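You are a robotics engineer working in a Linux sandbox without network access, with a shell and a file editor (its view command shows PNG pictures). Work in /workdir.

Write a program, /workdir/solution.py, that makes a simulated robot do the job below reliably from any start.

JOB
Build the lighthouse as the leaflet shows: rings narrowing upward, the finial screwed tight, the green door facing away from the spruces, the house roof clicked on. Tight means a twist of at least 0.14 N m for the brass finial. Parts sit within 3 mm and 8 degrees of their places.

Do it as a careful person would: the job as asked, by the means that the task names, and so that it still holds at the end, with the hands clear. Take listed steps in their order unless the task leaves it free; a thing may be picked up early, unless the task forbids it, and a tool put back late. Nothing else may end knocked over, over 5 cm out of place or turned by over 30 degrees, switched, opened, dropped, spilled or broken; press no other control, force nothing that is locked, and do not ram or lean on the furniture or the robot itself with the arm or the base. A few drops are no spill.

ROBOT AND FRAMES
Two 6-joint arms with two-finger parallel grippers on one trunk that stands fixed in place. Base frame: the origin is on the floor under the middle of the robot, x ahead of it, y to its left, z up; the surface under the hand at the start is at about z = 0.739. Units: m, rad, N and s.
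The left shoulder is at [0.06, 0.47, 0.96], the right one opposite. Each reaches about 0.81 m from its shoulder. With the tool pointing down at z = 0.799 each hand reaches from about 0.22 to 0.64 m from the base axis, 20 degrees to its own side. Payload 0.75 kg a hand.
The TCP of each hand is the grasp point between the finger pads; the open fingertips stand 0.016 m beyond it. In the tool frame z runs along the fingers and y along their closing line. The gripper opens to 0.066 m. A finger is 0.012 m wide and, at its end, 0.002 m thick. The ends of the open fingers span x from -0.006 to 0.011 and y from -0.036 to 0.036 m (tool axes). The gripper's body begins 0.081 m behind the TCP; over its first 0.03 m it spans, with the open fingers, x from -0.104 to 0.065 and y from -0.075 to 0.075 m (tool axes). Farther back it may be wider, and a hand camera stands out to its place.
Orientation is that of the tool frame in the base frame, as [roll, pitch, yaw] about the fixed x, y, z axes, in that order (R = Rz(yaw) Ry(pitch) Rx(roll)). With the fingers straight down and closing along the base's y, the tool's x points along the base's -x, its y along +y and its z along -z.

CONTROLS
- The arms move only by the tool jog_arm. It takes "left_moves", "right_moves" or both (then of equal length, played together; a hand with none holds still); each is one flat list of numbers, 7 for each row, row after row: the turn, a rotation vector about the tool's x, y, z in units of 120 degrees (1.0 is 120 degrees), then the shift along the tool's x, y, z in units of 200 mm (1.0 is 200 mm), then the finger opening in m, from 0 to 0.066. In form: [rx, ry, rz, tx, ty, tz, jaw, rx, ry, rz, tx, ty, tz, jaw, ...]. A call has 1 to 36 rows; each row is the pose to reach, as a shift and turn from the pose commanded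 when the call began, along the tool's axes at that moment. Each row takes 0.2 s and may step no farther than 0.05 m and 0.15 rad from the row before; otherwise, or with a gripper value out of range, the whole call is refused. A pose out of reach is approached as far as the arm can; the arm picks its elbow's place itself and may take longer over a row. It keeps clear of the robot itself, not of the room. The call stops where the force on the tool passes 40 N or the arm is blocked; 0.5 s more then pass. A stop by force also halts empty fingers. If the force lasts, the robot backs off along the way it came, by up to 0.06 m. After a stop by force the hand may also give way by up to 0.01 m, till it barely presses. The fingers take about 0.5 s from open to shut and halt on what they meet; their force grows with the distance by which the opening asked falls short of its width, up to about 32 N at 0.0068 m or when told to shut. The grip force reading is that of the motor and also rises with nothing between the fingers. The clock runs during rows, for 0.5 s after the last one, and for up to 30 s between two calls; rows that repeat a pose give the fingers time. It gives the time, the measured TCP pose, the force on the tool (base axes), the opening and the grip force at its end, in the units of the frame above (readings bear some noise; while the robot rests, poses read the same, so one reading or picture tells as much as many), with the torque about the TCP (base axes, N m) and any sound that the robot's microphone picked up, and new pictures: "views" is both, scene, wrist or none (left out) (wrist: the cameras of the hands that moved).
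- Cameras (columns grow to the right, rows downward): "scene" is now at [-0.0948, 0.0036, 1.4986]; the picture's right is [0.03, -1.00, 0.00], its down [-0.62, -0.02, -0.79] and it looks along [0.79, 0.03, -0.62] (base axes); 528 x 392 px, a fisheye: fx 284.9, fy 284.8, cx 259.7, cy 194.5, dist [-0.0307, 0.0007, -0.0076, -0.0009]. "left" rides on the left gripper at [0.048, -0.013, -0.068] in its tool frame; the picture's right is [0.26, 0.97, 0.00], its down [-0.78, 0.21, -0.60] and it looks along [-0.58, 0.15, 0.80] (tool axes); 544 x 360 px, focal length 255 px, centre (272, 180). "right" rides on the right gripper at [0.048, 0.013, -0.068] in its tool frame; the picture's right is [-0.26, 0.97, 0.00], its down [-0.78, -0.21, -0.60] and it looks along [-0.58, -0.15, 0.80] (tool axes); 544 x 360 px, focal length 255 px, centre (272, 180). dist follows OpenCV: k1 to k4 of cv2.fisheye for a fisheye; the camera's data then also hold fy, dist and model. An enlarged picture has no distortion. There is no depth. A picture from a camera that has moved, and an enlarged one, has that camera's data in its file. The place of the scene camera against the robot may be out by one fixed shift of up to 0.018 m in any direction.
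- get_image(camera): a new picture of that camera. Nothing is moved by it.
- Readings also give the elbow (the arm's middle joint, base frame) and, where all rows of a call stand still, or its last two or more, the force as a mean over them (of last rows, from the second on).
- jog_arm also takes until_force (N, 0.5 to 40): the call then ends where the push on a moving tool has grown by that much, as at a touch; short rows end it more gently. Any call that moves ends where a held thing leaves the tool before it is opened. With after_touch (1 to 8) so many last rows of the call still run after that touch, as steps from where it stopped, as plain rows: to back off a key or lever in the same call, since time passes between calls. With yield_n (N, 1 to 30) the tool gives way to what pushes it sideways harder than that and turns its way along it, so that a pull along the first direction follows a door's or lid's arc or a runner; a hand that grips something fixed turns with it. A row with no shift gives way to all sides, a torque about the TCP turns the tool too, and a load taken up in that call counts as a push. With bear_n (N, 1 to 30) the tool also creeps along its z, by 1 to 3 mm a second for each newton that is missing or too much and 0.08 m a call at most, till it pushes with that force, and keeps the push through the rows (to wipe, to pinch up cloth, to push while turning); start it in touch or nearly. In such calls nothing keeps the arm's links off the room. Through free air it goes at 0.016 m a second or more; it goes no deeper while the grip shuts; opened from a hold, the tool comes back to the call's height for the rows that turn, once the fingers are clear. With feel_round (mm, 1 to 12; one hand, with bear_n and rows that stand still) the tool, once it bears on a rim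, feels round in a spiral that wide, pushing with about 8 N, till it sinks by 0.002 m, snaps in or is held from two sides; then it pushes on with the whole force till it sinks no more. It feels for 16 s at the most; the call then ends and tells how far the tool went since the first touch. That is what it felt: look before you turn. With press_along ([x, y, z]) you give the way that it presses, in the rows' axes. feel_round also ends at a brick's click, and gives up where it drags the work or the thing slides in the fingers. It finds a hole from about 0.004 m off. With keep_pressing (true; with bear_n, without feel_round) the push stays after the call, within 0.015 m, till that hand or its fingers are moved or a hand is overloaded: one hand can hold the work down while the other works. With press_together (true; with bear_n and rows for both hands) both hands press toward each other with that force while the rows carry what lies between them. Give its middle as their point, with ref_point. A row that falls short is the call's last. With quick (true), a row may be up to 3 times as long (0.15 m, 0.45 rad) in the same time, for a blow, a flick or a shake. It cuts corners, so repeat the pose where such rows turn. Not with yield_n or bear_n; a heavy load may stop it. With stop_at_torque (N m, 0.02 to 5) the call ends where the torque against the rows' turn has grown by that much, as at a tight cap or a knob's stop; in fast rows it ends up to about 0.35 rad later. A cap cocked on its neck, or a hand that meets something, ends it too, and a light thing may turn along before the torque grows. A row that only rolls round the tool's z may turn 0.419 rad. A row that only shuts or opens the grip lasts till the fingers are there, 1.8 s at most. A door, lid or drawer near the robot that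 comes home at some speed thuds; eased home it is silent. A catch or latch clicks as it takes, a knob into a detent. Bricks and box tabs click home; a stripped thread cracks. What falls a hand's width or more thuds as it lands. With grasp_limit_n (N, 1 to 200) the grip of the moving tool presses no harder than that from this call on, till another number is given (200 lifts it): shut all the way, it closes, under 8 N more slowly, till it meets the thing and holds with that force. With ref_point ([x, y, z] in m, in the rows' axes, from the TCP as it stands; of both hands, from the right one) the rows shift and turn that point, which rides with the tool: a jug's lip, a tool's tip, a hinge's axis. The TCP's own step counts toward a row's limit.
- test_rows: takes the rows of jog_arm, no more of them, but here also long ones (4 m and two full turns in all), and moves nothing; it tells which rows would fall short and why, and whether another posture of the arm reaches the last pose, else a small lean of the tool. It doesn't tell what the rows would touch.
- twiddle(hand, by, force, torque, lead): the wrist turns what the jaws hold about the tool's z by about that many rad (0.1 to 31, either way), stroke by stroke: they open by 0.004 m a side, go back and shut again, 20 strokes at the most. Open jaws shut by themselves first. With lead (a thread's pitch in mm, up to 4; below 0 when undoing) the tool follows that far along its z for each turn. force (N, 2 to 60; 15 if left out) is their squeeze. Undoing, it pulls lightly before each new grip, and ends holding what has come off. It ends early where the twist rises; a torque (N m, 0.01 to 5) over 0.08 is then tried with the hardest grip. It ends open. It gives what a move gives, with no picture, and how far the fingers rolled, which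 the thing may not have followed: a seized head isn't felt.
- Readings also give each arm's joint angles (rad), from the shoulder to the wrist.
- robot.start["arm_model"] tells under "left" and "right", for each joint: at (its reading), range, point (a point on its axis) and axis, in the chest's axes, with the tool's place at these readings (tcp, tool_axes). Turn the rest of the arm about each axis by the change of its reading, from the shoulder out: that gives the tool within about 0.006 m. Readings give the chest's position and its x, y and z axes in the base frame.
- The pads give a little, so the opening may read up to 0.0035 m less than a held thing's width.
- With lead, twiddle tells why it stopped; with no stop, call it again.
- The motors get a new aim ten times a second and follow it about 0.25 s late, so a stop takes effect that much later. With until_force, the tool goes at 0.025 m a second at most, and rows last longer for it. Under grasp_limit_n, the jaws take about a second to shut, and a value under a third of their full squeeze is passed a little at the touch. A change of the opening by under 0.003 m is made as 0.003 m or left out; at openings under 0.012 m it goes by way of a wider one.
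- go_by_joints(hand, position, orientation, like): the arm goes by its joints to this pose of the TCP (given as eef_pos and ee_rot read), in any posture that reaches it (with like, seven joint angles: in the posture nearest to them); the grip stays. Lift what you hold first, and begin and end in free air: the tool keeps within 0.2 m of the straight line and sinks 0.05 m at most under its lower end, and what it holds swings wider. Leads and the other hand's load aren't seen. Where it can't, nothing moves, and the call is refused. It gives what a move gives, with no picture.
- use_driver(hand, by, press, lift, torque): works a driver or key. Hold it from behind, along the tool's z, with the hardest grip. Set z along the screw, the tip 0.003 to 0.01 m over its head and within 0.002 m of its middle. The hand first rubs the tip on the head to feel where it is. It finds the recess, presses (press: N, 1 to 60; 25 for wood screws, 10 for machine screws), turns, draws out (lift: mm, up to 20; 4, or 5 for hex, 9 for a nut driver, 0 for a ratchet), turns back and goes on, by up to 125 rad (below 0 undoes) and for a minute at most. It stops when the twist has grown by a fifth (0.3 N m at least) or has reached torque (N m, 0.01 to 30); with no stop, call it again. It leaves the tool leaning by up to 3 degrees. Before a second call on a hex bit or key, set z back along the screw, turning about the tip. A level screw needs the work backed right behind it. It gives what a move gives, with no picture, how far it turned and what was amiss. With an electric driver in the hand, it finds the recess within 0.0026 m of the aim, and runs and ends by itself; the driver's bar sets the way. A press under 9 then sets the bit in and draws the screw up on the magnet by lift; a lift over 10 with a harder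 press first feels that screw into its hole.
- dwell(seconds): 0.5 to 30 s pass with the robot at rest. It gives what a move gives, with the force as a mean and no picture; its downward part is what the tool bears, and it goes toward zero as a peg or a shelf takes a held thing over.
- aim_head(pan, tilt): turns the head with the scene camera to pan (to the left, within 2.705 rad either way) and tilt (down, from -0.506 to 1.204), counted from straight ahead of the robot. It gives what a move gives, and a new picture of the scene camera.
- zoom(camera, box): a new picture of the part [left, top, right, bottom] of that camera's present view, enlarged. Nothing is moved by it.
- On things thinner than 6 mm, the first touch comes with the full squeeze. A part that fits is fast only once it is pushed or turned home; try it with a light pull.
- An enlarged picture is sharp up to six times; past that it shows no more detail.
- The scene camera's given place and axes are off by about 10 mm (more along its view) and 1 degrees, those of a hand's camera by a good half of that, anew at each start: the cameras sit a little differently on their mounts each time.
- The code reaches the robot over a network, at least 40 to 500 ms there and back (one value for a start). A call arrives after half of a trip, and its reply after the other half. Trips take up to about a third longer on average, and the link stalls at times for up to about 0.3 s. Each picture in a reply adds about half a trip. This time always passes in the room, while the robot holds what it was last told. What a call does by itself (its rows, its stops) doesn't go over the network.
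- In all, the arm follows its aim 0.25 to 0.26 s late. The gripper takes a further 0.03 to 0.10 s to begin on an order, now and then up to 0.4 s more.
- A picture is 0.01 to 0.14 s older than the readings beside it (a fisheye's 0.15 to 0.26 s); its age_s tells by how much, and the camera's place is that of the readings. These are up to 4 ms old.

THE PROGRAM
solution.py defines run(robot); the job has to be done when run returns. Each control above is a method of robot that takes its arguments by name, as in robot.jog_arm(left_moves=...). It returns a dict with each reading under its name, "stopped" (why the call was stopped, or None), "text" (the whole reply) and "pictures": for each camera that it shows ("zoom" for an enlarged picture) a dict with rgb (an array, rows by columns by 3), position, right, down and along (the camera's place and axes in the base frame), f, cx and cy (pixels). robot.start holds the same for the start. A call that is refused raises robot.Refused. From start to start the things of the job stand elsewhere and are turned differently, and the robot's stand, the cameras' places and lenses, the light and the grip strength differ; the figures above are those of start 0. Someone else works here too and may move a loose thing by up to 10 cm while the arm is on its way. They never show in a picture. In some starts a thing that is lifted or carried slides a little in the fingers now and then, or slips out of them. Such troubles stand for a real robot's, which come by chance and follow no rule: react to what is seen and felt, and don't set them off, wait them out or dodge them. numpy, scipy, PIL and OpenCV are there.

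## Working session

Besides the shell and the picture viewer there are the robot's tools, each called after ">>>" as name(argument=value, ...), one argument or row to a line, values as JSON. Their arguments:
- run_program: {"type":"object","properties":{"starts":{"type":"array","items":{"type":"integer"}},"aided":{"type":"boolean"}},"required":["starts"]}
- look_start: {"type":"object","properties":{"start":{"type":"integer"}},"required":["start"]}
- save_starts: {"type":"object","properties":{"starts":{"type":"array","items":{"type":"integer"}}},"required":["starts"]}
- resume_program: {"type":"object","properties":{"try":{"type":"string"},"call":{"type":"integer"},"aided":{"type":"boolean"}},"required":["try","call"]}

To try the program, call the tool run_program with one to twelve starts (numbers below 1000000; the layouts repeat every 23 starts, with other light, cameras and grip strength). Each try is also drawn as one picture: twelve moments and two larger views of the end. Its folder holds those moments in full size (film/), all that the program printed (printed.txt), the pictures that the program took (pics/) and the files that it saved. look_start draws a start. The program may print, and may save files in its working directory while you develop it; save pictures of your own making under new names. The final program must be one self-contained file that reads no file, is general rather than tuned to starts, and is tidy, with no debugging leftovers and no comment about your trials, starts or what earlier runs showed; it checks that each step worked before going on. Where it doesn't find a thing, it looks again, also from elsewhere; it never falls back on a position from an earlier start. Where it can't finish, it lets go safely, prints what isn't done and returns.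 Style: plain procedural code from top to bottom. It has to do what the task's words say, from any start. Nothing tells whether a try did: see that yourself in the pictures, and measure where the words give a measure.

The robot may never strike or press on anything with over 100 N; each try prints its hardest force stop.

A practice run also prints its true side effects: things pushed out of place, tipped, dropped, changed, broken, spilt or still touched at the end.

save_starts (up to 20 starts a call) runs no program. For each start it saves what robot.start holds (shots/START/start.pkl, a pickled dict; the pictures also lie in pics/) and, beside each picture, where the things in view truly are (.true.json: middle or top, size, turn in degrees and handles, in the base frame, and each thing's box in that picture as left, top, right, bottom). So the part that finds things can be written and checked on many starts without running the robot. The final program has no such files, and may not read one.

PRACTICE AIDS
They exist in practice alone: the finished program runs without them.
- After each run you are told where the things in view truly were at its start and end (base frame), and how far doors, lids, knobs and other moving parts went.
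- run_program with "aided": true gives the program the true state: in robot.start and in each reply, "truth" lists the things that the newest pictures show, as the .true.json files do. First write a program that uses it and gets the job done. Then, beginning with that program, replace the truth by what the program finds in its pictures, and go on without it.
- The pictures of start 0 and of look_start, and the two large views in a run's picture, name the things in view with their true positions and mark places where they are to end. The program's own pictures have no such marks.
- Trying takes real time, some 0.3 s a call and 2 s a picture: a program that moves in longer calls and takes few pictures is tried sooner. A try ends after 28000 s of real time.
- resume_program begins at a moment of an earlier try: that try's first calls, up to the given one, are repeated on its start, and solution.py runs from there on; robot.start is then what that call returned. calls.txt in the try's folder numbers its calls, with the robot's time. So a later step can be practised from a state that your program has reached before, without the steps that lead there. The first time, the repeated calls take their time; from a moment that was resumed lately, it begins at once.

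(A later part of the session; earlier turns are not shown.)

View /workdir/tmp/a.png

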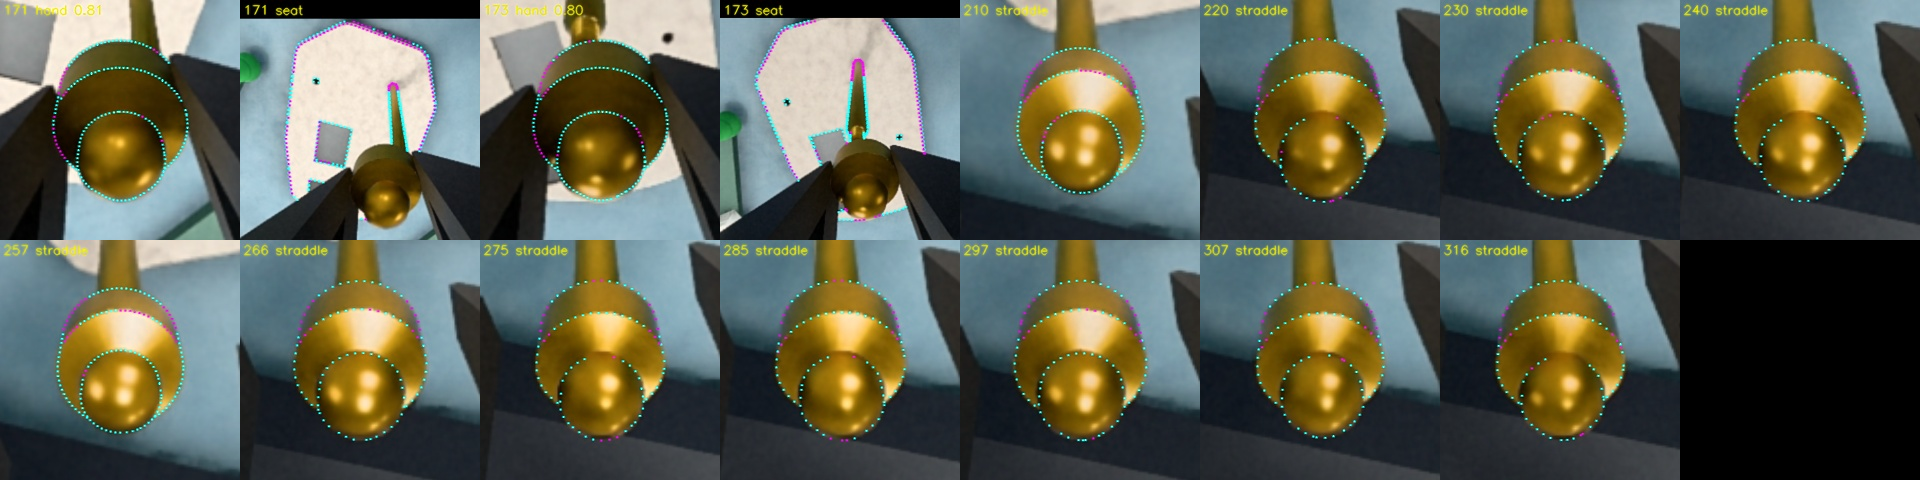

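```bash
cd /workdir && wc -l src/*.py exp/*.py && cat mk.sh
```

```text
    78 src/10_geometry.py
    90 src/20_mesh.py
   158 src/22_kit.py
    45 src/25_colour.py
   187 src/30_fit.py
    71 src/40_arm.py
   102 src/42_room.py
   136 src/45_motion.py
   192 src/50_survey.py
   188 src/52_parts.py
   124 src/55_calibrate.py
   161 src/60_plan.py
   261 src/70_handle.py
    71 src/75_screw.py
    82 src/80_tow.py
    61 src/89_world.py
   103 exp/base.py
    13 exp/e1.py
    20 exp/e10.py
    12 exp/e2.py
    28 exp/e3.py
    35 exp/e4.py
    42 exp/e5.py
     9 exp/e6.py
    14 exp/e7.py
    15 exp/e8.py
    15 exp/e9.py
    11 exp/fin1.py
   106 exp/head.py
     2 exp/nofin.py
    61 exp/proto.py
  2493 total
#!/bin/bash
# mk.sh [exp] : build solution.py from src (+ exp/head.py + exp/NAME.py)
cd /workdir; cat src/*.py > solution.py
[ -n "$1" ] && cat exp/head.py $(for e in "$@"; do echo exp/$e.py; done) >> solution.py
python3 -c "import solution"
```

```bash
cd /workdir && cat src/10_geometry.py src/20_mesh.py src/22_kit.py
```

```text
import itertools
from types import SimpleNamespace

import cv2
import numpy as np
from scipy.spatial import ConvexHull, cKDTree
from scipy.spatial.transform import Rotation
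from scipy.stats import siegelslopes

# ---------------------------------------------------------------- poses

X, Y, Z = np.eye(3)
MM = 1e-3
DEG = np.pi / 180
norm = np.linalg.norm
inv = np.linalg.inv
CUBE_TURNS = Rotation.create_group('O').as_matrix()


def turn(vector):
    """Rotation matrix of a rotation vector."""
    return cv2.Rodrigues(np.asarray(vector, float))[0]


def turn_vector(R):
    """Rotation vector of a rotation matrix or pose."""
    v = np.array([R[2, 1] - R[1, 2], R[0, 2] - R[2, 0], R[1, 0] - R[0, 1]]) / 2
    if norm(v) < 1e-3 and np.trace(R[:3, :3]) > 0:
        return v
    return cv2.Rodrigues(np.ascontiguousarray(R[:3, :3]))[0].ravel()


def pose(R=np.eye(3), p=(0, 0, 0)):
    T = np.zeros(np.broadcast_shapes(np.shape(R)[:-2], np.shape(p)[:-1]) + (4, 4))
    T[..., :3, :3], T[..., :3, 3], T[..., 3, 3] = R, p, 1
    return T


def apply(T, points):
    return np.asarray(points) @ T[:3, :3].T + T[:3, 3]


def shifted(T, by):
    return pose(T[..., :3, :3], T[..., :3, 3] + by)


def nudged(T, x):
    """T shifted by x[:3] and turned about its own origin by x[3:6], along the outer axes."""
    return pose(turn(x[3:6]) @ T[:3, :3], T[:3, 3] + x[:3])


def difference(T, U):
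    """The nudge that takes U to T."""
    return np.append((T - U)[:3, 3], turn_vector(T @ inv(U)))


def level_nudge(T, x):
    """T shifted along the table by x[:2] and turned about the vertical by x[2]."""
    return nudged(T, np.array([x[0], x[1], 0, 0, 0, x[2]]))


def scaled(T, s):
    return T * [s, s, s, 1]


def unit(v):
    return v / np.maximum(norm(v, axis=-1, keepdims=True), 1e-12)


def angle_between(a, b):
    return np.arccos(np.clip(unit(a) @ unit(b), -1, 1))


def shortest_turn(a, b):
    """The smallest rotation that takes direction a to direction b."""
    return turn(unit(np.cross(a, b) + 1e-9 * X) * angle_between(a, b))


# ---------------------------------------------------------------- shapes

(RED, GREEN, BRASS, AMBER, BRICK, WOOD, BARK, WHITE, GREY, BLACK, STONE, SHADE, MAT, DARK, WIRE) = range(15)


def loft(rings, paints):
    """Closed mesh through anticlockwise rings of points (mm), with one paint for each band."""
    rings = np.asarray(rings, float)
    k, n = rings.shape[:2]
    V = rings.reshape(-1, 3)
    _, first, same = np.unique(V.round(6) + 0.0, axis=0, return_index=True, return_inverse=True)
    a = first[same.ravel()].reshape(k, n)
    b = np.roll(a, -1, axis=1)
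    F = np.concatenate([np.stack([a[:-1], b[:-1], b[1:]], -1), np.stack([a[:-1], b[1:], a[1:]], -1)], 1)
    F, paint = F.reshape(-1, 3), np.repeat(np.broadcast_to(paints, k - 1), 2 * n)
    proper = (F != np.roll(F, 1, axis=1)).all(1)
    F, paint = F[proper], paint[proper]
    N = unit(np.cross(V[F[:, 1]] - V[F[:, 0]], V[F[:, 2]] - V[F[:, 0]]))
    halves = np.sort(np.stack([F, np.roll(F, -1, axis=1)], -1).reshape(-1, 2), axis=1)
    order = np.lexsort(halves.T)
    sides = (order // 3).reshape(-1, 2)
    sharp = ((N[sides[:, 0]] * N[sides[:, 1]]).sum(1) < 0.6) | (paint[sides[:, 0]] != paint[sides[:, 1]])
    return dict(V=V * MM, F=F, N=N, paint=paint, edges=halves[order[::2]], sides=sides, sharp=sharp)


def join(*meshes):
    """Union of meshes; one that is wound inside out cuts a hollow."""
    out = dict(meshes[0])
    for m in meshes[1:]:
        offset = dict(F=len(out['V']), edges=len(out['V']), sides=len(out['F']))
        out = {k: np.concatenate([out[k], m[k] + offset[k] if k in offset else m[k]]) for k in out}
    return out


def lathe(profile, paints, at=(0, 0), n=32):
    """Body of revolution from (diameter, height) pairs."""
    a = np.arange(n) * 2 * np.pi / n
    circle = np.stack([np.cos(a), np.sin(a), 0 * a], 1) * (1 + (np.pi / n) ** 2 / 3) / 2
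    return loft([circle * d + [*at, z] for d, z in profile], paints)


def block(profile, paints, at=(0, 0)):
    """Body of rectangular sections from (length, width, height) triples."""
    square = np.array([[1, 1, 0], [-1, 1, 0], [-1, -1, 0], [1, -1, 0]]) / 2
    return loft([square * [l, w, 0] + [*at, z] for l, w, z in profile], paints)


def prism(section, length, paint):
    """A section of (y, z) pairs drawn out along x."""
    ring = np.pad(np.array(section, float), ((0, 0), (1, 0)))
    middle = ring * 0 + ring.mean(0)
    half = X * length / 2
    return loft([middle - half, ring - half, ring + half, middle + half], paint)


def patch(x, y, z, width, height, paint):
    """A door or window painted on a wall that faces along y."""
    ring = np.array([[1, 0, 1], [1, 0, -1], [-1, 0, -1], [-1, 0, 1]]) * [width / 2, 0, height / 2]
    return loft(np.array([ring * 0 - 0.02 * Y, ring, ring * 0 + 0.02 * Y]) + [x, y, z], paint)


def rounded(corners, radius, inset):
    """Outline of a convex polygon with rounded corners, moved inward by inset."""
    c = np.array(corners, float)
    after = unit(np.roll(c, -1, 0) - c) @ [[0, -1], [1, 0]]
    before = np.roll(after, 1, 0)
    centres = c - radius * (before + after) / (1 + (before * after).sum(1, keepdims=True))
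    t = np.linspace(0, 1, 4)[None, :, None]
    return (centres[:, None] + (radius - inset) * unit(before[:, None] * (1 - t) + after[:, None] * t)).reshape(-1, 2)


def showing(mesh, edges):
    """The mesh with only some of its edges to be looked for."""
    return {**mesh, **{k: mesh[k][edges] for k in ('edges', 'sides', 'sharp')}}


def dent(mesh):
    """A hollow without the edges of its mouth, which hardly show."""
    return showing(mesh, mesh['V'][mesh['edges'], 2].max(1) < mesh['V'][:, 2].max())


def hoop(d, z):
    return lathe([(d - 0.1, z), (d, z - 0.03), (d, z + 0.03), (d - 0.1, z)], WIRE)


def tube(profile, paint):
    """A body of revolution with the bore for the rod."""
    return lathe([(11, profile[0][1]), *profile, (11, profile[-1][1]), (11, profile[0][1])], paint)


# ---------------------------------------------------------------- the kit, in mm at full size

USUAL_SIZE = 0.96
DECK, ROD_STEP, ROD_TOP, POCKET_DEPTH, MAT_THICKNESS = 22.6, 216.6, 227, 5, 18
ROD, BELL_HOLE, HOUSE_POCKET, SHED_POCKET = (-79, 31.4), (-63, -56.6), (11, -26.6), (87, -38.6)
SPRUCE_HOLES = [(11, 59.4), (59, 57.4), (99, 23.4)]


def ledge_mesh():
    corners = [(-125.3, 57.6), (-128.7, -33.2), (-93.1, -82.4), (18.5, -88.4), (111.4, -74.7), (128.8, -17.4),
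               (123.1, 51.2), (74.9, 87.4), (-70.4, 89.5)]
    levels = [(0, 0, 3.8), (1, 0, 3.8), (1, 0, DECK - 2.5), (1, 1.75, DECK), (0, 0, DECK)]
    slab = loft([np.insert(k * rounded(corners, 20, inset), 2, z, 1) for k, inset, z in levels], [SHADE, SHADE, STONE, STONE])
    holes = [lathe([(0, DECK), (8.5, DECK), (6.5, DECK - 1), (0, DECK - 1)], [STONE, STONE, DARK], at, 16)
             for at in [BELL_HOLE, *SPRUCE_HOLES]]
    floor = DECK - POCKET_DEPTH
    pockets = [block([(0, 0, DECK), (l + 2, w + 2, DECK), (l, w, DECK - 1), (l, w, floor), (0, 0, floor)],
                     [STONE, STONE, SHADE, SHADE], at) for l, w, at in ((57.6, 41.4, HOUSE_POCKET), (31.8, 25.5, SHED_POCKET))]
    return join(slab, MAST, *map(dent, holes + pockets))


def mat_mesh():
    mesh = block([(0, 0, 0), (260, 250, 0), (260, 250, MAT_THICKNESS), (0, 0, MAT_THICKNESS)], [DARK, DARK, MAT])
    return showing(mesh, mesh['V'][mesh['edges'], 2].min(1) > 0)


def leaflet_mesh(a, b):
    """The leaflet on its stand, leaning back from the line between a and b."""
    back = unit(np.cross(b - a, Z))
    ring = np.array([0 * Z, 280 * Z + 150 * back, 170 * back])
    return loft([end / MM + ring * k + ring.mean(0) * (1 - k) for end, k in ((a, 0), (a, 1), (b, 1), (b, 0))], SHADE)


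def fingers_mesh(gap):
    sections = [(-66, -25, 30, 6.3, 28), (-57, -25, 32, 6.3, 28), (-42.6, -21.1, 20.7, 5.1, 26.3), (16, -1.3, 8.9, 0, 0.5)]
    rings = np.array([[(a, inner, z), (b, inner, z), (b, outer, z), (a, outer, z)] for z, a, b, inner, outer in sections])
    rings = np.array([rings[0] * 0 + rings[0].mean(0), *rings, rings[0] * 0 + rings[-1].mean(0)]) + Y * gap / 2 / MM
    mesh = join(loft(rings, DARK), loft(rings[:, ::-1] * [1, -1, 1], DARK))
    return {**mesh, 'sharp': mesh['sharp'] & False}


def house_mesh():
    walls = block([(0, 0, 0.3), (56, 40, 0.3), (56, 40, 35.8), (30.8, 18.6, 35.8), (30.8, 18.6, 26), (0, 0, 26)], WHITE)
    windows = [patch(side * x, y, 21, 7.7, 11, DARK) for side in (-1, 1) for x, y in ((16, -20.1), (12, 20.1))]
    return join(walls, patch(0, -20.1, 14, 10.8, 24, GREEN), *windows)


def shed_mesh():
    return join(block([(0, 0, 0), (30, 24, 0), (30, 24, 24), (0, 0, 24)], WHITE), patch(0, -12.1, 9.5, 5.8, 17, RED),
                prism([(-14, 24), (14, 24), (14, 26.7), (0, 37), (-14, 26.7)], 31, BLACK))


def roof_mesh():
    body = prism([(-23, 0), (23, 0), (23, 7.7), (0, 23.4), (-23, 7.7)], 58, RED)
    mouth = np.array([(1, 0, 23.4), (1, 1, 19), (-1, 1, 19), (-1, 0, 23.4), (-1, -1, 19), (1, -1, 19)]) * [6.45, 6.45, 1]
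    flue = loft([mouth * 0 + Z * 23.4, mouth, mouth * [1, 1, 0] + Z * 5, mouth * 0 + Z * 5], RED)
    flue['N'][:6] *= -1
    flue['sharp'] &= flue['sides'].max(1) >= 6
    return join(body, flue, block([(0, 0, -8), (30, 18, -8), (30, 18, 0), (0, 0, 0)], RED))


def window_mesh():
    bars = [lathe([(0, 2), (0.1, 2), (0.1, 26), (0, 26)], WIRE, 16.8 * about_z[:2], 3)
            for about_z in (turn(Z * k * np.pi / 4)[0] for k in range(8))]
    return join(hoop(33.8, 1.2), hoop(33.8, 26.8), *bars)


def ring_mesh(k):
    return tube([(54 - 2.8 * k, 0.3), (51.2 - 2.8 * k, 20.7)], (RED, WHITE)[k % 2])


MAST = lathe([(0, DECK), (9.8, DECK), (9.8, 211.9), (5.8, ROD_STEP), (5.8, 226), (3.8, ROD_TOP), (0, ROD_TOP)], BRASS, ROD, 24)
LEDGE = ledge_mesh()
PAD = mat_mesh()
LEDGE_RIM, PAD_RIM = (ConvexHull(mesh['V'][:, :2]).equations for mesh in (LEDGE, PAD))
RINGS = [f'{size} {colour} ring' for size in ('large', 'medium', 'small') for colour in ('red', 'white')]
MESHES = {
    'bell post': lathe([(0, 0), (4.2, 0), (6.2, 1), (6.2, 12), (16, 12), (16, 31.6), (9, 35), (5.2, 35), (5.2, 41.5), (21.6, 41.5),
                        (15.7, 45.7), (12.5, 55.3), (5.7, 59.4), (0, 59.4)], [WOOD] * 3 + [WHITE] * 4 + [BLACK] + [BRASS] * 5, n=24),
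    'spruce': lathe([(0, 0), (4.4, 0), (6.2, 1), (6.2, 12), (11, 12), (11, 19.2), (28, 19.2), (28, 29.3), (18.6, 39.3), (23, 39.3),
                     (22.2, 45.3), (13.2, 55.2), (16, 55.2), (1.8, 73.6), (0, 73.6)], [WOOD] * 3 + [BARK] * 2 + [GREEN] * 9, n=24),
    'shed': shed_mesh(),
    'house': house_mesh(),
    'roof': roof_mesh(),
    'chimney': block([(0, 0, 0), (11.7, 11.7, 0), (11.7, 11.7, 34), (7.1, 7.1, 34), (0, 0, 34)], [BRICK] * 3 + [SHADE]),
    'plinth': tube([(58, 0.5), (55.5, 11.7)], GREY),
    **{name: ring_mesh(k) for k, name in enumerate(RINGS)},
    'gallery': join(tube([(52, 0), (53, 8)], [BLACK, DARK] * 2), hoop(52, 17.8)),
    'lens': tube([(24.4, 0.3), (26, 6), (26, 18), (24.4, 23.7)], AMBER),
    'window': window_mesh(),
    'dome': tube([(42, 0.3), (42, 8), (19.1, 19.8)], RED),
    'finial': lathe([(0, 9), (7, 9), (7, 0), (21, 0), (21, 10.7), (8, 12.5), (12.3, 16), (12.5, 20), (8, 23.4), (0, 24.5)], BRASS),
}
BLURRED = {**MESHES, 'gallery': lathe([(0, 0), (53, 0), (53, 19.5), (0, 19.5)], [BLACK, DARK, BLACK])}


# ---------------------------------------------------------------- the parts, in the leaflet's order

ROUND = 24
PEGGED = ('bell post', 'spruce', 'roof')
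HOUSE_FOOT = DECK - POCKET_DEPTH
# Name, place on the ledge, height there, depth of its socket, turns that leave it as it was,
# and grips (closing axis, width, height, reluctance).
STEPS = [
    ('bell post', BELL_HOLE, DECK - 12, 12, ROUND, [(Y, 16, 23, 0), (Y, 18, 45, 3)]),
    *[('spruce', hole, DECK - 12, 12, ROUND, [(Y, 28, 25, 0), (Y, 22.6, 42, 1.5), (Y, 15, 57, 4)]) for hole in SPRUCE_HOLES],
    ('shed', SHED_POCKET, HOUSE_FOOT, POCKET_DEPTH, 1, [(X, 30.5, 17, 0), (Y, 28, 25, 1), (Z, 37, 18.5, 2)]),
    ('house', HOUSE_POCKET, HOUSE_FOOT, POCKET_DEPTH, 1, [(Y, 40, 20, 0), (X, 56, 20, 0), (Z, 36, 18, 2)]),
    ('roof', HOUSE_POCKET, HOUSE_FOOT + 36, 8, 2, [(X, 58, 9, 0), (Y, 46, 4, 1)]),
    ('chimney', HOUSE_POCKET, HOUSE_FOOT + 41, 18.4, 4, [(Y, 11.7, 26, 0), (Y, 11.7, 14, 1)]),
    ('plinth', ROD, DECK, 0, ROUND, [(Y, 57, 6, 0)]),
    *[(name, ROD, DECK + 12 + 21 * k, 0, ROUND, [(Y, 53 - 2.8 * k, 10, 0)]) for k, name in enumerate(RINGS)],
    ('gallery', ROD, DECK + 138, 0, ROUND, [(Y, 53, 6, 0)]),
    ('lens', ROD, DECK + 146, 0, ROUND, [(Y, 26, 14, 0), (Z, 24, 12, 2)]),
    ('window', ROD, DECK + 146, 24, ROUND, [(Y, 34, 17, 0)]),
    ('dome', ROD, DECK + 174, 0, ROUND, [(Y, 42, 4, 0)]),
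    ('finial', ROD, DECK + 194, 10, ROUND, [(Y, 21, 5.5, 0), (Y, 12.4, 18, 3)]),
]


def faces_of(V, is_round):
    """The directions that point down when corners V, given from their centre of weight, rest firmly on a table."""
    normals = ConvexHull(V).equations[:, :3]
    if is_round:
        normals = np.outer(norm(normals[:, :2], axis=1), X) + normals * Z
    tipped = about(2, np.arange(8) * np.pi / 4) @ unit(Z + 0.5 * X)
    faces = []
    for n in sorted(normals, key=lambda n: (V @ n).max()):
        if all(n @ face < 0.98 for face in faces) and (V @ shortest_turn(Z, n) @ tipped.T).max(0).min() > (V @ n).max() - 0.3 * MM:
            faces.append(n)
    return faces


def new_part(step, size):
    name, at, height, socket, turns, grips = step
    mesh, blurred = (dict(meshes[name], V=meshes[name]['V'] * size) for meshes in (MESHES, BLURRED))
    a, b, c = mesh['V'][mesh['F']].transpose(1, 0, 2)
    area = norm(np.cross(b - a, c - a), axis=1)
    middle = area @ (a + b + c) / 3 / area.sum() * Z
    grasps, widths, costs = grasps_of(grips, size)
    openings = np.minimum(np.ptp(mesh['V'] @ grasps[:, :3, 1].T, axis=0) + 0.012, WIDE)
    return SimpleNamespace(
        name=name, mesh=mesh, blurred=blurred, middle=middle, radius=norm(mesh['V'] - middle, axis=1).max(),
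        paints=np.flatnonzero(np.bincount(mesh['paint'], area * (mesh['paint'] != DARK)) > 0.25 * area.sum()),
        shell=shell(mesh['V'], 2 * MM), faces=faces_of(mesh['V'] - middle, turns == ROUND), round=turns == ROUND,
        seat=np.array([*at, height]) * MM * size, socket=(socket or ROD_STEP - height) * MM * size, on_rod=at == ROD,
        turns=pose(about(2, np.arange(turns) * 2 * np.pi / turns)), grasps=grasps, widths=widths, openings=openings, costs=costs,
        T=None, seen=[], missed=[], base=None, fast=name not in ('roof', 'finial'), done=False)


def new_kit(size):
    parts = [new_part(step, size) for step in STEPS]
    for below, part in zip(parts, parts[1:]):
        if (below.seat[:2] == part.seat[:2]).all():
            part.base = below
    return parts
```

```bash
cd /workdir && cat src/40_arm.py src/42_room.py src/45_motion.py
```

```text
# ---------------------------------------------------------------- the arms' geometry

HANDS = ('left', 'right')
SIDE = dict(left=1, right=-1)
SHOULDER = {hand: np.array([0.06, 0.47 * SIDE[hand], 0.96]) for hand in HANDS}
UPPER_ARM, CRANK, FOREARM, HAND_LENGTH = 0.30585, 0.19596, 0.3, 0.1997
WRIST_TO_TOOL = np.array([[0., 0, 1], [0, 1, 0], [-1, 0, 0]])
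DOWN = np.diag([-1., 1, -1])
LOWEST = np.array([-2.9, -1.7, 0.55, -2.9, 0.22, -2.9])
HIGHEST = np.array([2.9, 1.2, 2.7, 2.9, 2.1, 2.9])
WIDE = 0.066


def about(axis, angle):
    """Rotations about coordinate axis 0, 1 or 2."""
    i, j = (axis + 1) % 3, (axis + 2) % 3
    R = np.zeros(np.shape(angle) + (3, 3))
    R[..., axis, axis] = 1
    R[..., i, i] = R[..., j, j] = np.cos(angle)
    R[..., j, i] = np.sin(angle)
    R[..., i, j] = -R[..., j, i]
    return R


def tool(p, heading, lean=0.0, roll=0.0):
    """Tool pose at p whose fingers lean from straight down toward a heading."""
    return pose(about(2, heading) @ about(1, -lean) @ DOWN @ about(2, roll), p)


def links(hand, q):
    """Tool pose, elbow and wrist at joint angles q."""
    q = np.moveaxis(q, -1, 0)
    waist = about(2, q[0])
    elbow = SHOULDER[hand] + UPPER_ARM * (waist @ about(1, q[1] + CRANK))[..., 2]
    forearm = waist @ about(1, q[1] + q[2] - np.pi / 2)
    wrist = elbow + FOREARM * forearm[..., 0]
    R = forearm @ about(0, q[3]) @ about(1, q[4]) @ about(0, q[5])
    return pose(R @ WRIST_TO_TOOL, wrist + HAND_LENGTH * R[..., 0]), elbow, wrist


def joints_for(hand, T):
    """Joint angles for tool poses; beyond reach, the arm comes out stretched."""
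    x, y, z = np.moveaxis(T[..., :3, 3] - HAND_LENGTH * T[..., :3, 2] - SHOULDER[hand], -1, 0)
    span = np.clip(np.sqrt(x * x + y * y + z * z), 0.1, UPPER_ARM + FOREARM - 1e-6)
    rise = np.arctan2(np.hypot(x, y), z) - np.arccos((UPPER_ARM ** 2 + span ** 2 - FOREARM ** 2) / (2 * UPPER_ARM * span))
    bend = np.arccos((span ** 2 - UPPER_ARM ** 2 - FOREARM ** 2) / (2 * UPPER_ARM * FOREARM))
    waist = np.arctan2(y, x)
    M = about(1, np.pi / 2 - rise - bend) @ about(2, -waist) @ T[..., :3, :3] @ WRIST_TO_TOOL.T
    return np.stack([waist, rise - CRANK, bend + CRANK, np.arctan2(M[..., 1, 0], -M[..., 2, 0]),
                     np.arccos(np.clip(M[..., 0, 0], -1, 1)), np.arctan2(M[..., 0, 1], M[..., 0, 2])], -1)


def leeway(q):
    """How far (rad) joint angles are from the nearest limit."""
    return np.minimum(q - LOWEST, HIGHEST - q).min(-1)


def jacobian(hand, q, point=(0, 0, 0)):
    """How a point of the tool moves with each joint."""
    T = links(hand, q + 1e-6 * np.eye(7, 6))[0]
    P = T[:, :3, :3] @ point + T[:, :3, 3]
    return (P[:6] - P[6]) / 1e-6


def weight_torque(hand, q):
    """Torque of the arm's own weight at each joint."""
    T, elbow, wrist = links(hand, q[..., None, :] + 1e-6 * np.eye(7, 6))
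    energy = 8.5 * elbow[..., 2] + 7.8 * wrist[..., 2] + 3.7 * T[..., 2, 3]
    return (energy[..., 6:] - energy[..., :6]) / 1e-6


# ---------------------------------------------------------------- keeping clear of things

NO_LOAD = np.zeros((0, 4))


def surface(V, F, spacing):
    """Points spread evenly over triangles, and the triangle of each."""
    a, b, c = V[F].transpose(1, 0, 2)
    area = np.cumsum(norm(cross(b - a, c - a), axis=1)) / 2
    k = np.arange(0.5, area[-1] / spacing ** 2)
    face = np.searchsorted(area, k * spacing ** 2)
    u = np.sqrt(1 - (area[face] - k * spacing ** 2) / np.diff(area, prepend=0)[face])[:, None]
    v = (k * 0.618034 % 1)[:, None]
    return a[face] * (1 - u) + u * (b[face] * (1 - v) + c[face] * v), face


def shell(V, spacing):
    """Points on the convex hull of corners."""
    hull = ConvexHull(V, qhull_options='QJ')
    return np.concatenate([V[hull.vertices], surface(V, hull.simplices, spacing)[0]])


def gripper_balls(hand, gap):
    """Centres and radii of balls that fill the gripper, in the tool's frame."""
    balls = []
    for z in (15, 12.5, 9, 5.5, 1.5, -3.5, -10, -18, -28, -42, -58):
        t = (16 - z) / 58.6
        r = np.clip(10.6 * t, 1.2, 11)
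        across = np.linspace(-1.3 - 19.8 * t + r, max(8.9 + 11.8 * t, 42 * t - 21) - r, 4)
        balls += [(x, side * (gap / 2 / MM + 5 * t + r), z, r) for x in across for side in (-1, 1)]
    balls += [(x, y, -86, 17) for x in (-9, 7) for y in range(-63, 64, 18)]
    balls += [(x, y, -116, 22) for x in range(-95, 0, 22) for y in (-8, 8)]
    balls += [(52, -14 * SIDE[hand], -75, 19), (30, -10 * SIDE[hand], -85, 15), (-5, 0, -160, 42)]
    return np.array(balls) * MM


def furniture(w):
    """Points on the ledge, the leaflet and the mats."""
    return np.concatenate([apply(w.ledge, surface(LEDGE['V'], LEDGE['F'], 2 * MM)[0]), shell(leaflet_mesh(*w.leaflet)['V'], 5 * MM),
                           *(apply(T, surface(PAD['V'], PAD['F'][PAD['N'][:, 2] > -0.5], 2 * MM)[0]) for T in w.mats)])


def obstacles(w, without=None):
    clouds = [apply(part.T, part.shell) for part in w.parts if part is not without and part.T is not None]
    return cKDTree(np.concatenate([w.furniture, *clouds]))


def clearance(w, room, hand, q, gap, load=NO_LOAD, enough=0.03):
    """For each row of joint angles, how far arm, gripper and load keep from the table and the obstacles in room."""
    T, elbow, wrist = links(hand, q)
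    balls = np.concatenate([gripper_balls(hand, gap), load])
    along = np.linspace(0, 1, 9)[:, None]
    centres = np.concatenate([balls[:, :3] @ T[:, :3, :3].transpose(0, 2, 1) + T[:, None, :3, 3],
                              wrist[:, None] * (1 - along) + elbow[:, None] * along], 1)
    radii = np.append(balls[:, 3], [0.045] * len(along))
    trunk = np.maximum(centres[..., 0] - 0.17, centres[..., 2] - 0.82)
    free = np.minimum((np.minimum(centres[..., 2] - w.table, trunk) - radii).min(1), enough)
    for low, high in ((0, 0.005), (0.005, 0.012), (0.012, 0.025), (0.025, 0.05)):
        some = (radii >= low) & (radii < high)
        distances = room.query(centres[:, some], distance_upper_bound=radii[some].max() + enough)[0]
        free = np.minimum(free, (distances - radii[some]).min(1))
    return free


def spaced(hand, knots, step, ease=False):
    """Joint angles along straight stretches between knots, about step (m, or a third of a rad) apart."""
    knots = np.array(knots)
    t = np.linspace(0, len(knots) - 1, 20 * len(knots) - 19)
    fine = np.stack([np.interp(t, range(len(knots)), column) for column in knots.T], 1)
    moves = np.diff(links(hand, fine)[0], axis=0)
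    lengths = np.max([norm(moves[:, :3, 3], axis=1), norm(moves[:, :3, :3], axis=(1, 2)) / 4.3,
                      np.abs(np.diff(fine, axis=0)).max(1) / 5], 0)
    run = np.concatenate([[0], np.cumsum(lengths + 1e-9)])
    at = np.linspace(0, 1, int(run[-1] / step) + 2)
    if ease:
        at = np.convolve(np.pad(at, 3, 'edge'), np.ones(4) / 4, 'valid')
    return np.stack([np.interp(at * run[-1], run, column) for column in fine.T], 1)


def withdrawn(hand, q, up, back):
    """Joint angles with the tool raised and drawn toward the shoulder."""
    T = links(hand, q)[0]
    return np.clip(joints_for(hand, shifted(T, up * Z - back * about(2, q[0])[:, 0])), LOWEST, HIGHEST)


def route(w, room, arm, goal):
    """Knots of a way to the joint angles goal that keeps well clear of everything, or else of the roomiest way."""
    best = (-np.inf,)
    for up, back in sorted(itertools.product((0, 0.04, 0.1, 0.18, 0.28), (0, 0.06, 0.14, 0.24)), key=sum):
        first, last = withdrawn(arm.hand, arm.q, up, back), withdrawn(arm.hand, goal, up, back)
        for via in ([last], [first], [first, last]) if up + back else ([],):
            path = spaced(arm.hand, [arm.q, *via, goal], 0.015)
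            free = clearance(w, room, arm.hand, path, max(arm.gap, arm.jaw), arm.load)
            widening = np.arange(len(path)) * 2.5 * MM - 2 * MM
            spare = (free - np.minimum(0.028, np.minimum(free[0] + widening, free[-1] + widening[::-1]))).min()
            if spare > best[0]:
                best = spare, [*via, goal]
            if spare > 0:
                return best[1]
    return best[1]


# ---------------------------------------------------------------- moving the soft arms

PLAY = np.array([3, 17, 7.5, 3, 3, 3.5]) * 1e-3  # rad by which friction holds each joint back
GIVE = np.array([0, 3.1, 1.5, 6, 8, 0]) * 1e-3  # rad by which each joint sinks under 1 N m of the arm's weight
# Spreads of what the readings do not show: the joints' zeros, their bending under load, the base's height and tilt.
FLAWS = np.array([8, 10, 10, 30, 30, 50, 1.5, 2, 3, 3, 2, 8, 8]) * 1e-3
PACE = 0.036  # m for each row through free air


class Mishap(Exception):
    """A step has not gone as planned."""


def read_pose(reply, hand):
    roll, pitch, yaw = reply[hand + '_ee_rot']
    return pose(about(2, yaw) @ about(1, pitch) @ about(0, roll), reply[hand + '_eef_pos'])


def new_arm(hand, start):
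    angles = joints_for(hand, read_pose(start, hand))
    picture = prepare(start['pictures'][hand])
    return SimpleNamespace(hand=hand, command=links(hand, angles - GIVE * weight_torque(hand, angles))[0], jaw=WIDE,
                           flaws=0 * FLAWS, play=0.8 * PLAY, way=np.zeros(6), gain=np.ones(3),
                           load=NO_LOAD, held=None, pace=PACE, mount=inv(read_pose(start, hand)) @ picture['given'])


def true_pose(hand, angles, flaws):
    T = links(hand, angles + flaws[:6] + np.pad(flaws[6:10], 1) * weight_torque(hand, angles))[0]
    return pose(turn([*flaws[11:13], 0]), SHOULDER[hand] + flaws[10] * Z) @ shifted(T, -SHOULDER[hand])


def true_angles(arm, angles):
    """The joint angles at which a flawless arm would have its tool where this one has it at these readings."""
    return joints_for(arm.hand, true_pose(arm.hand, angles, arm.flaws))


def read_angles(arm, q):
    """The readings at which the tool is where a flawless arm has it at q."""
    base = pose(turn([*arm.flaws[11:13], 0]), SHOULDER[arm.hand] + arm.flaws[10] * Z)
    angles = joints_for(arm.hand, shifted(inv(base) @ links(arm.hand, q)[0], SHOULDER[arm.hand])) - arm.flaws[:6]
    return angles - np.pad(arm.flaws[6:10], 1) * weight_torque(arm.hand, angles)


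def note(w, reply):
    """Takes the arms' state from a reply."""
    for hand, arm in w.arms.items():
        arm.angles = joints_for(hand, read_pose(reply, hand))
        arm.q = true_angles(arm, arm.angles)
        arm.tcp, arm.gap = links(hand, arm.q)[0], reply[hand + '_finger_gap']
        arm.force = np.array(reply.get(hand + '_mean force', reply[hand + '_contact_force']))
        arm.torque = np.array(reply[hand + '_torque'])
    w.reply, w.clicked = reply, w.clicked or 'snap' in reply['text']
    return reply


def send(w, arm, commands, **options):
    """Plays commanded joint angles as rows of jog_arm."""
    knots = [joints_for(arm.hand, arm.command), *np.clip(commands, LOWEST - 0.12, HIGHEST + [0.1, 0.015, 0.1, 0.1, 0.08, 0.1])]
    poses = links(arm.hand, np.concatenate([spaced(arm.hand, pair, 0.047)[1:] for pair in zip(knots, knots[1:])]))[0]
    for k in range(0, len(poses), 36):
        rows = [[*turn_vector(T) / (120 * DEG), *T[:3, 3] / 0.2, arm.jaw] for T in inv(arm.command) @ poses[k:k + 36]]
        reply = note(w, w.robot.jog_arm(**{arm.hand + '_moves': np.ravel(rows).tolist()}, **options))
        arm.command = poses[k:k + 36][-1]
        if reply['stopped'] or 'out of reach' in reply['text']:
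            arm.command, arm.aim = read_pose(reply, arm.hand), arm.q
            raise Mishap(reply['stopped'] or 'a pose was out of reach')


def lag(arm, angles, way):
    """How far the joints read from their commands; way tells, from -1 to 1, how each is pulled against its friction."""
    return GIVE * weight_torque(arm.hand, angles) - arm.play * way


def drive(w, arm, knots, step, **options):
    """Moves through true joint angles, leading each joint by its lag; returns the readings to be expected."""
    path = read_angles(arm, spaced(arm.hand, knots, step, ease=step > 0.01))
    ways = [arm.way]
    for change in np.diff(path, axis=0):
        ways.append(np.clip(ways[-1] + change / 0.0015, -1, 1))
    arm.way, arm.aim = ways[-1], knots[-1]
    commands = (path - lag(arm, path, np.array(ways)))[1:]
    send(w, arm, [*commands, commands[-1]], **options)
    return path[-1]


def follow(w, arm, knots, step):
    """Moves through free air and learns from where the joints come to rest how the command has drifted."""
    expected = drive(w, arm, [arm.q, *knots], step)
    miss = np.clip(arm.angles - expected, -0.1, 0.1) * (np.abs(arm.way) > 0.9)
    arm.command = nudged(arm.command, 0.6 * difference(*links(arm.hand, np.array([expected + miss, expected]))[0]))
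    arm.play = np.clip(arm.play - 0.2 * np.clip(miss, -0.01, 0.01) * arm.way, 0.2 * PLAY, 2 * PLAY)


def line(hand, q, T):
    """Joint angles along the straight way of the tool from q to T."""
    start = links(hand, q)[0]
    return joints_for(hand, np.array([nudged(start, t * difference(T, start)) for t in np.linspace(0, 1, 9)[1:]]))


def move(w, arm, T, step=0.004):
    follow(w, arm, line(arm.hand, arm.q, T), step)


def onward(w, arm, shifts, step=0.002):
    """Moves on from the last aim by one shift after another, wherever the tool is held back."""
    knots = [arm.aim]
    for shift in shifts:
        knots += list(line(arm.hand, knots[-1], shifted(links(arm.hand, knots[-1])[0], shift)))
    drive(w, arm, knots, step)


def relax(w, arm):
    """Takes the push off the joints, so that friction holds them where they are."""
    arm.way = np.zeros(6)
    drive(w, arm, [arm.q, arm.q], MM)


def travel(w, arm, goal, room=None):
    follow(w, arm, route(w, room or obstacles(w), arm, goal), arm.pace)


def grip(w, arm, jaw, force=200):
    arm.jaw = jaw
    send(w, arm, [joints_for(arm.hand, arm.command)] * 2, grasp_limit_n=force)


def park(w, arm):
    """Takes an arm out of the way, where it is also told its pose afresh."""
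    goal = joints_for(arm.hand, tool([0.25, 0.68 * SIDE[arm.hand], 1.0], 40 * DEG * SIDE[arm.hand]))
    if np.abs(goal - arm.q).max() > 0.2:
        follow(w, arm, [goal] if w.furniture is None else route(w, obstacles(w), arm, goal), arm.pace)
        arm.command = links(arm.hand, goal)[0]
        note(w, w.robot.go_by_joints(hand=arm.hand, position=arm.command[:3, 3].tolist(), like=list(w.reply[arm.hand + '_joint angles']),
                                     orientation=Rotation.from_matrix(arm.command[:3, :3]).as_euler('xyz').tolist()))
```

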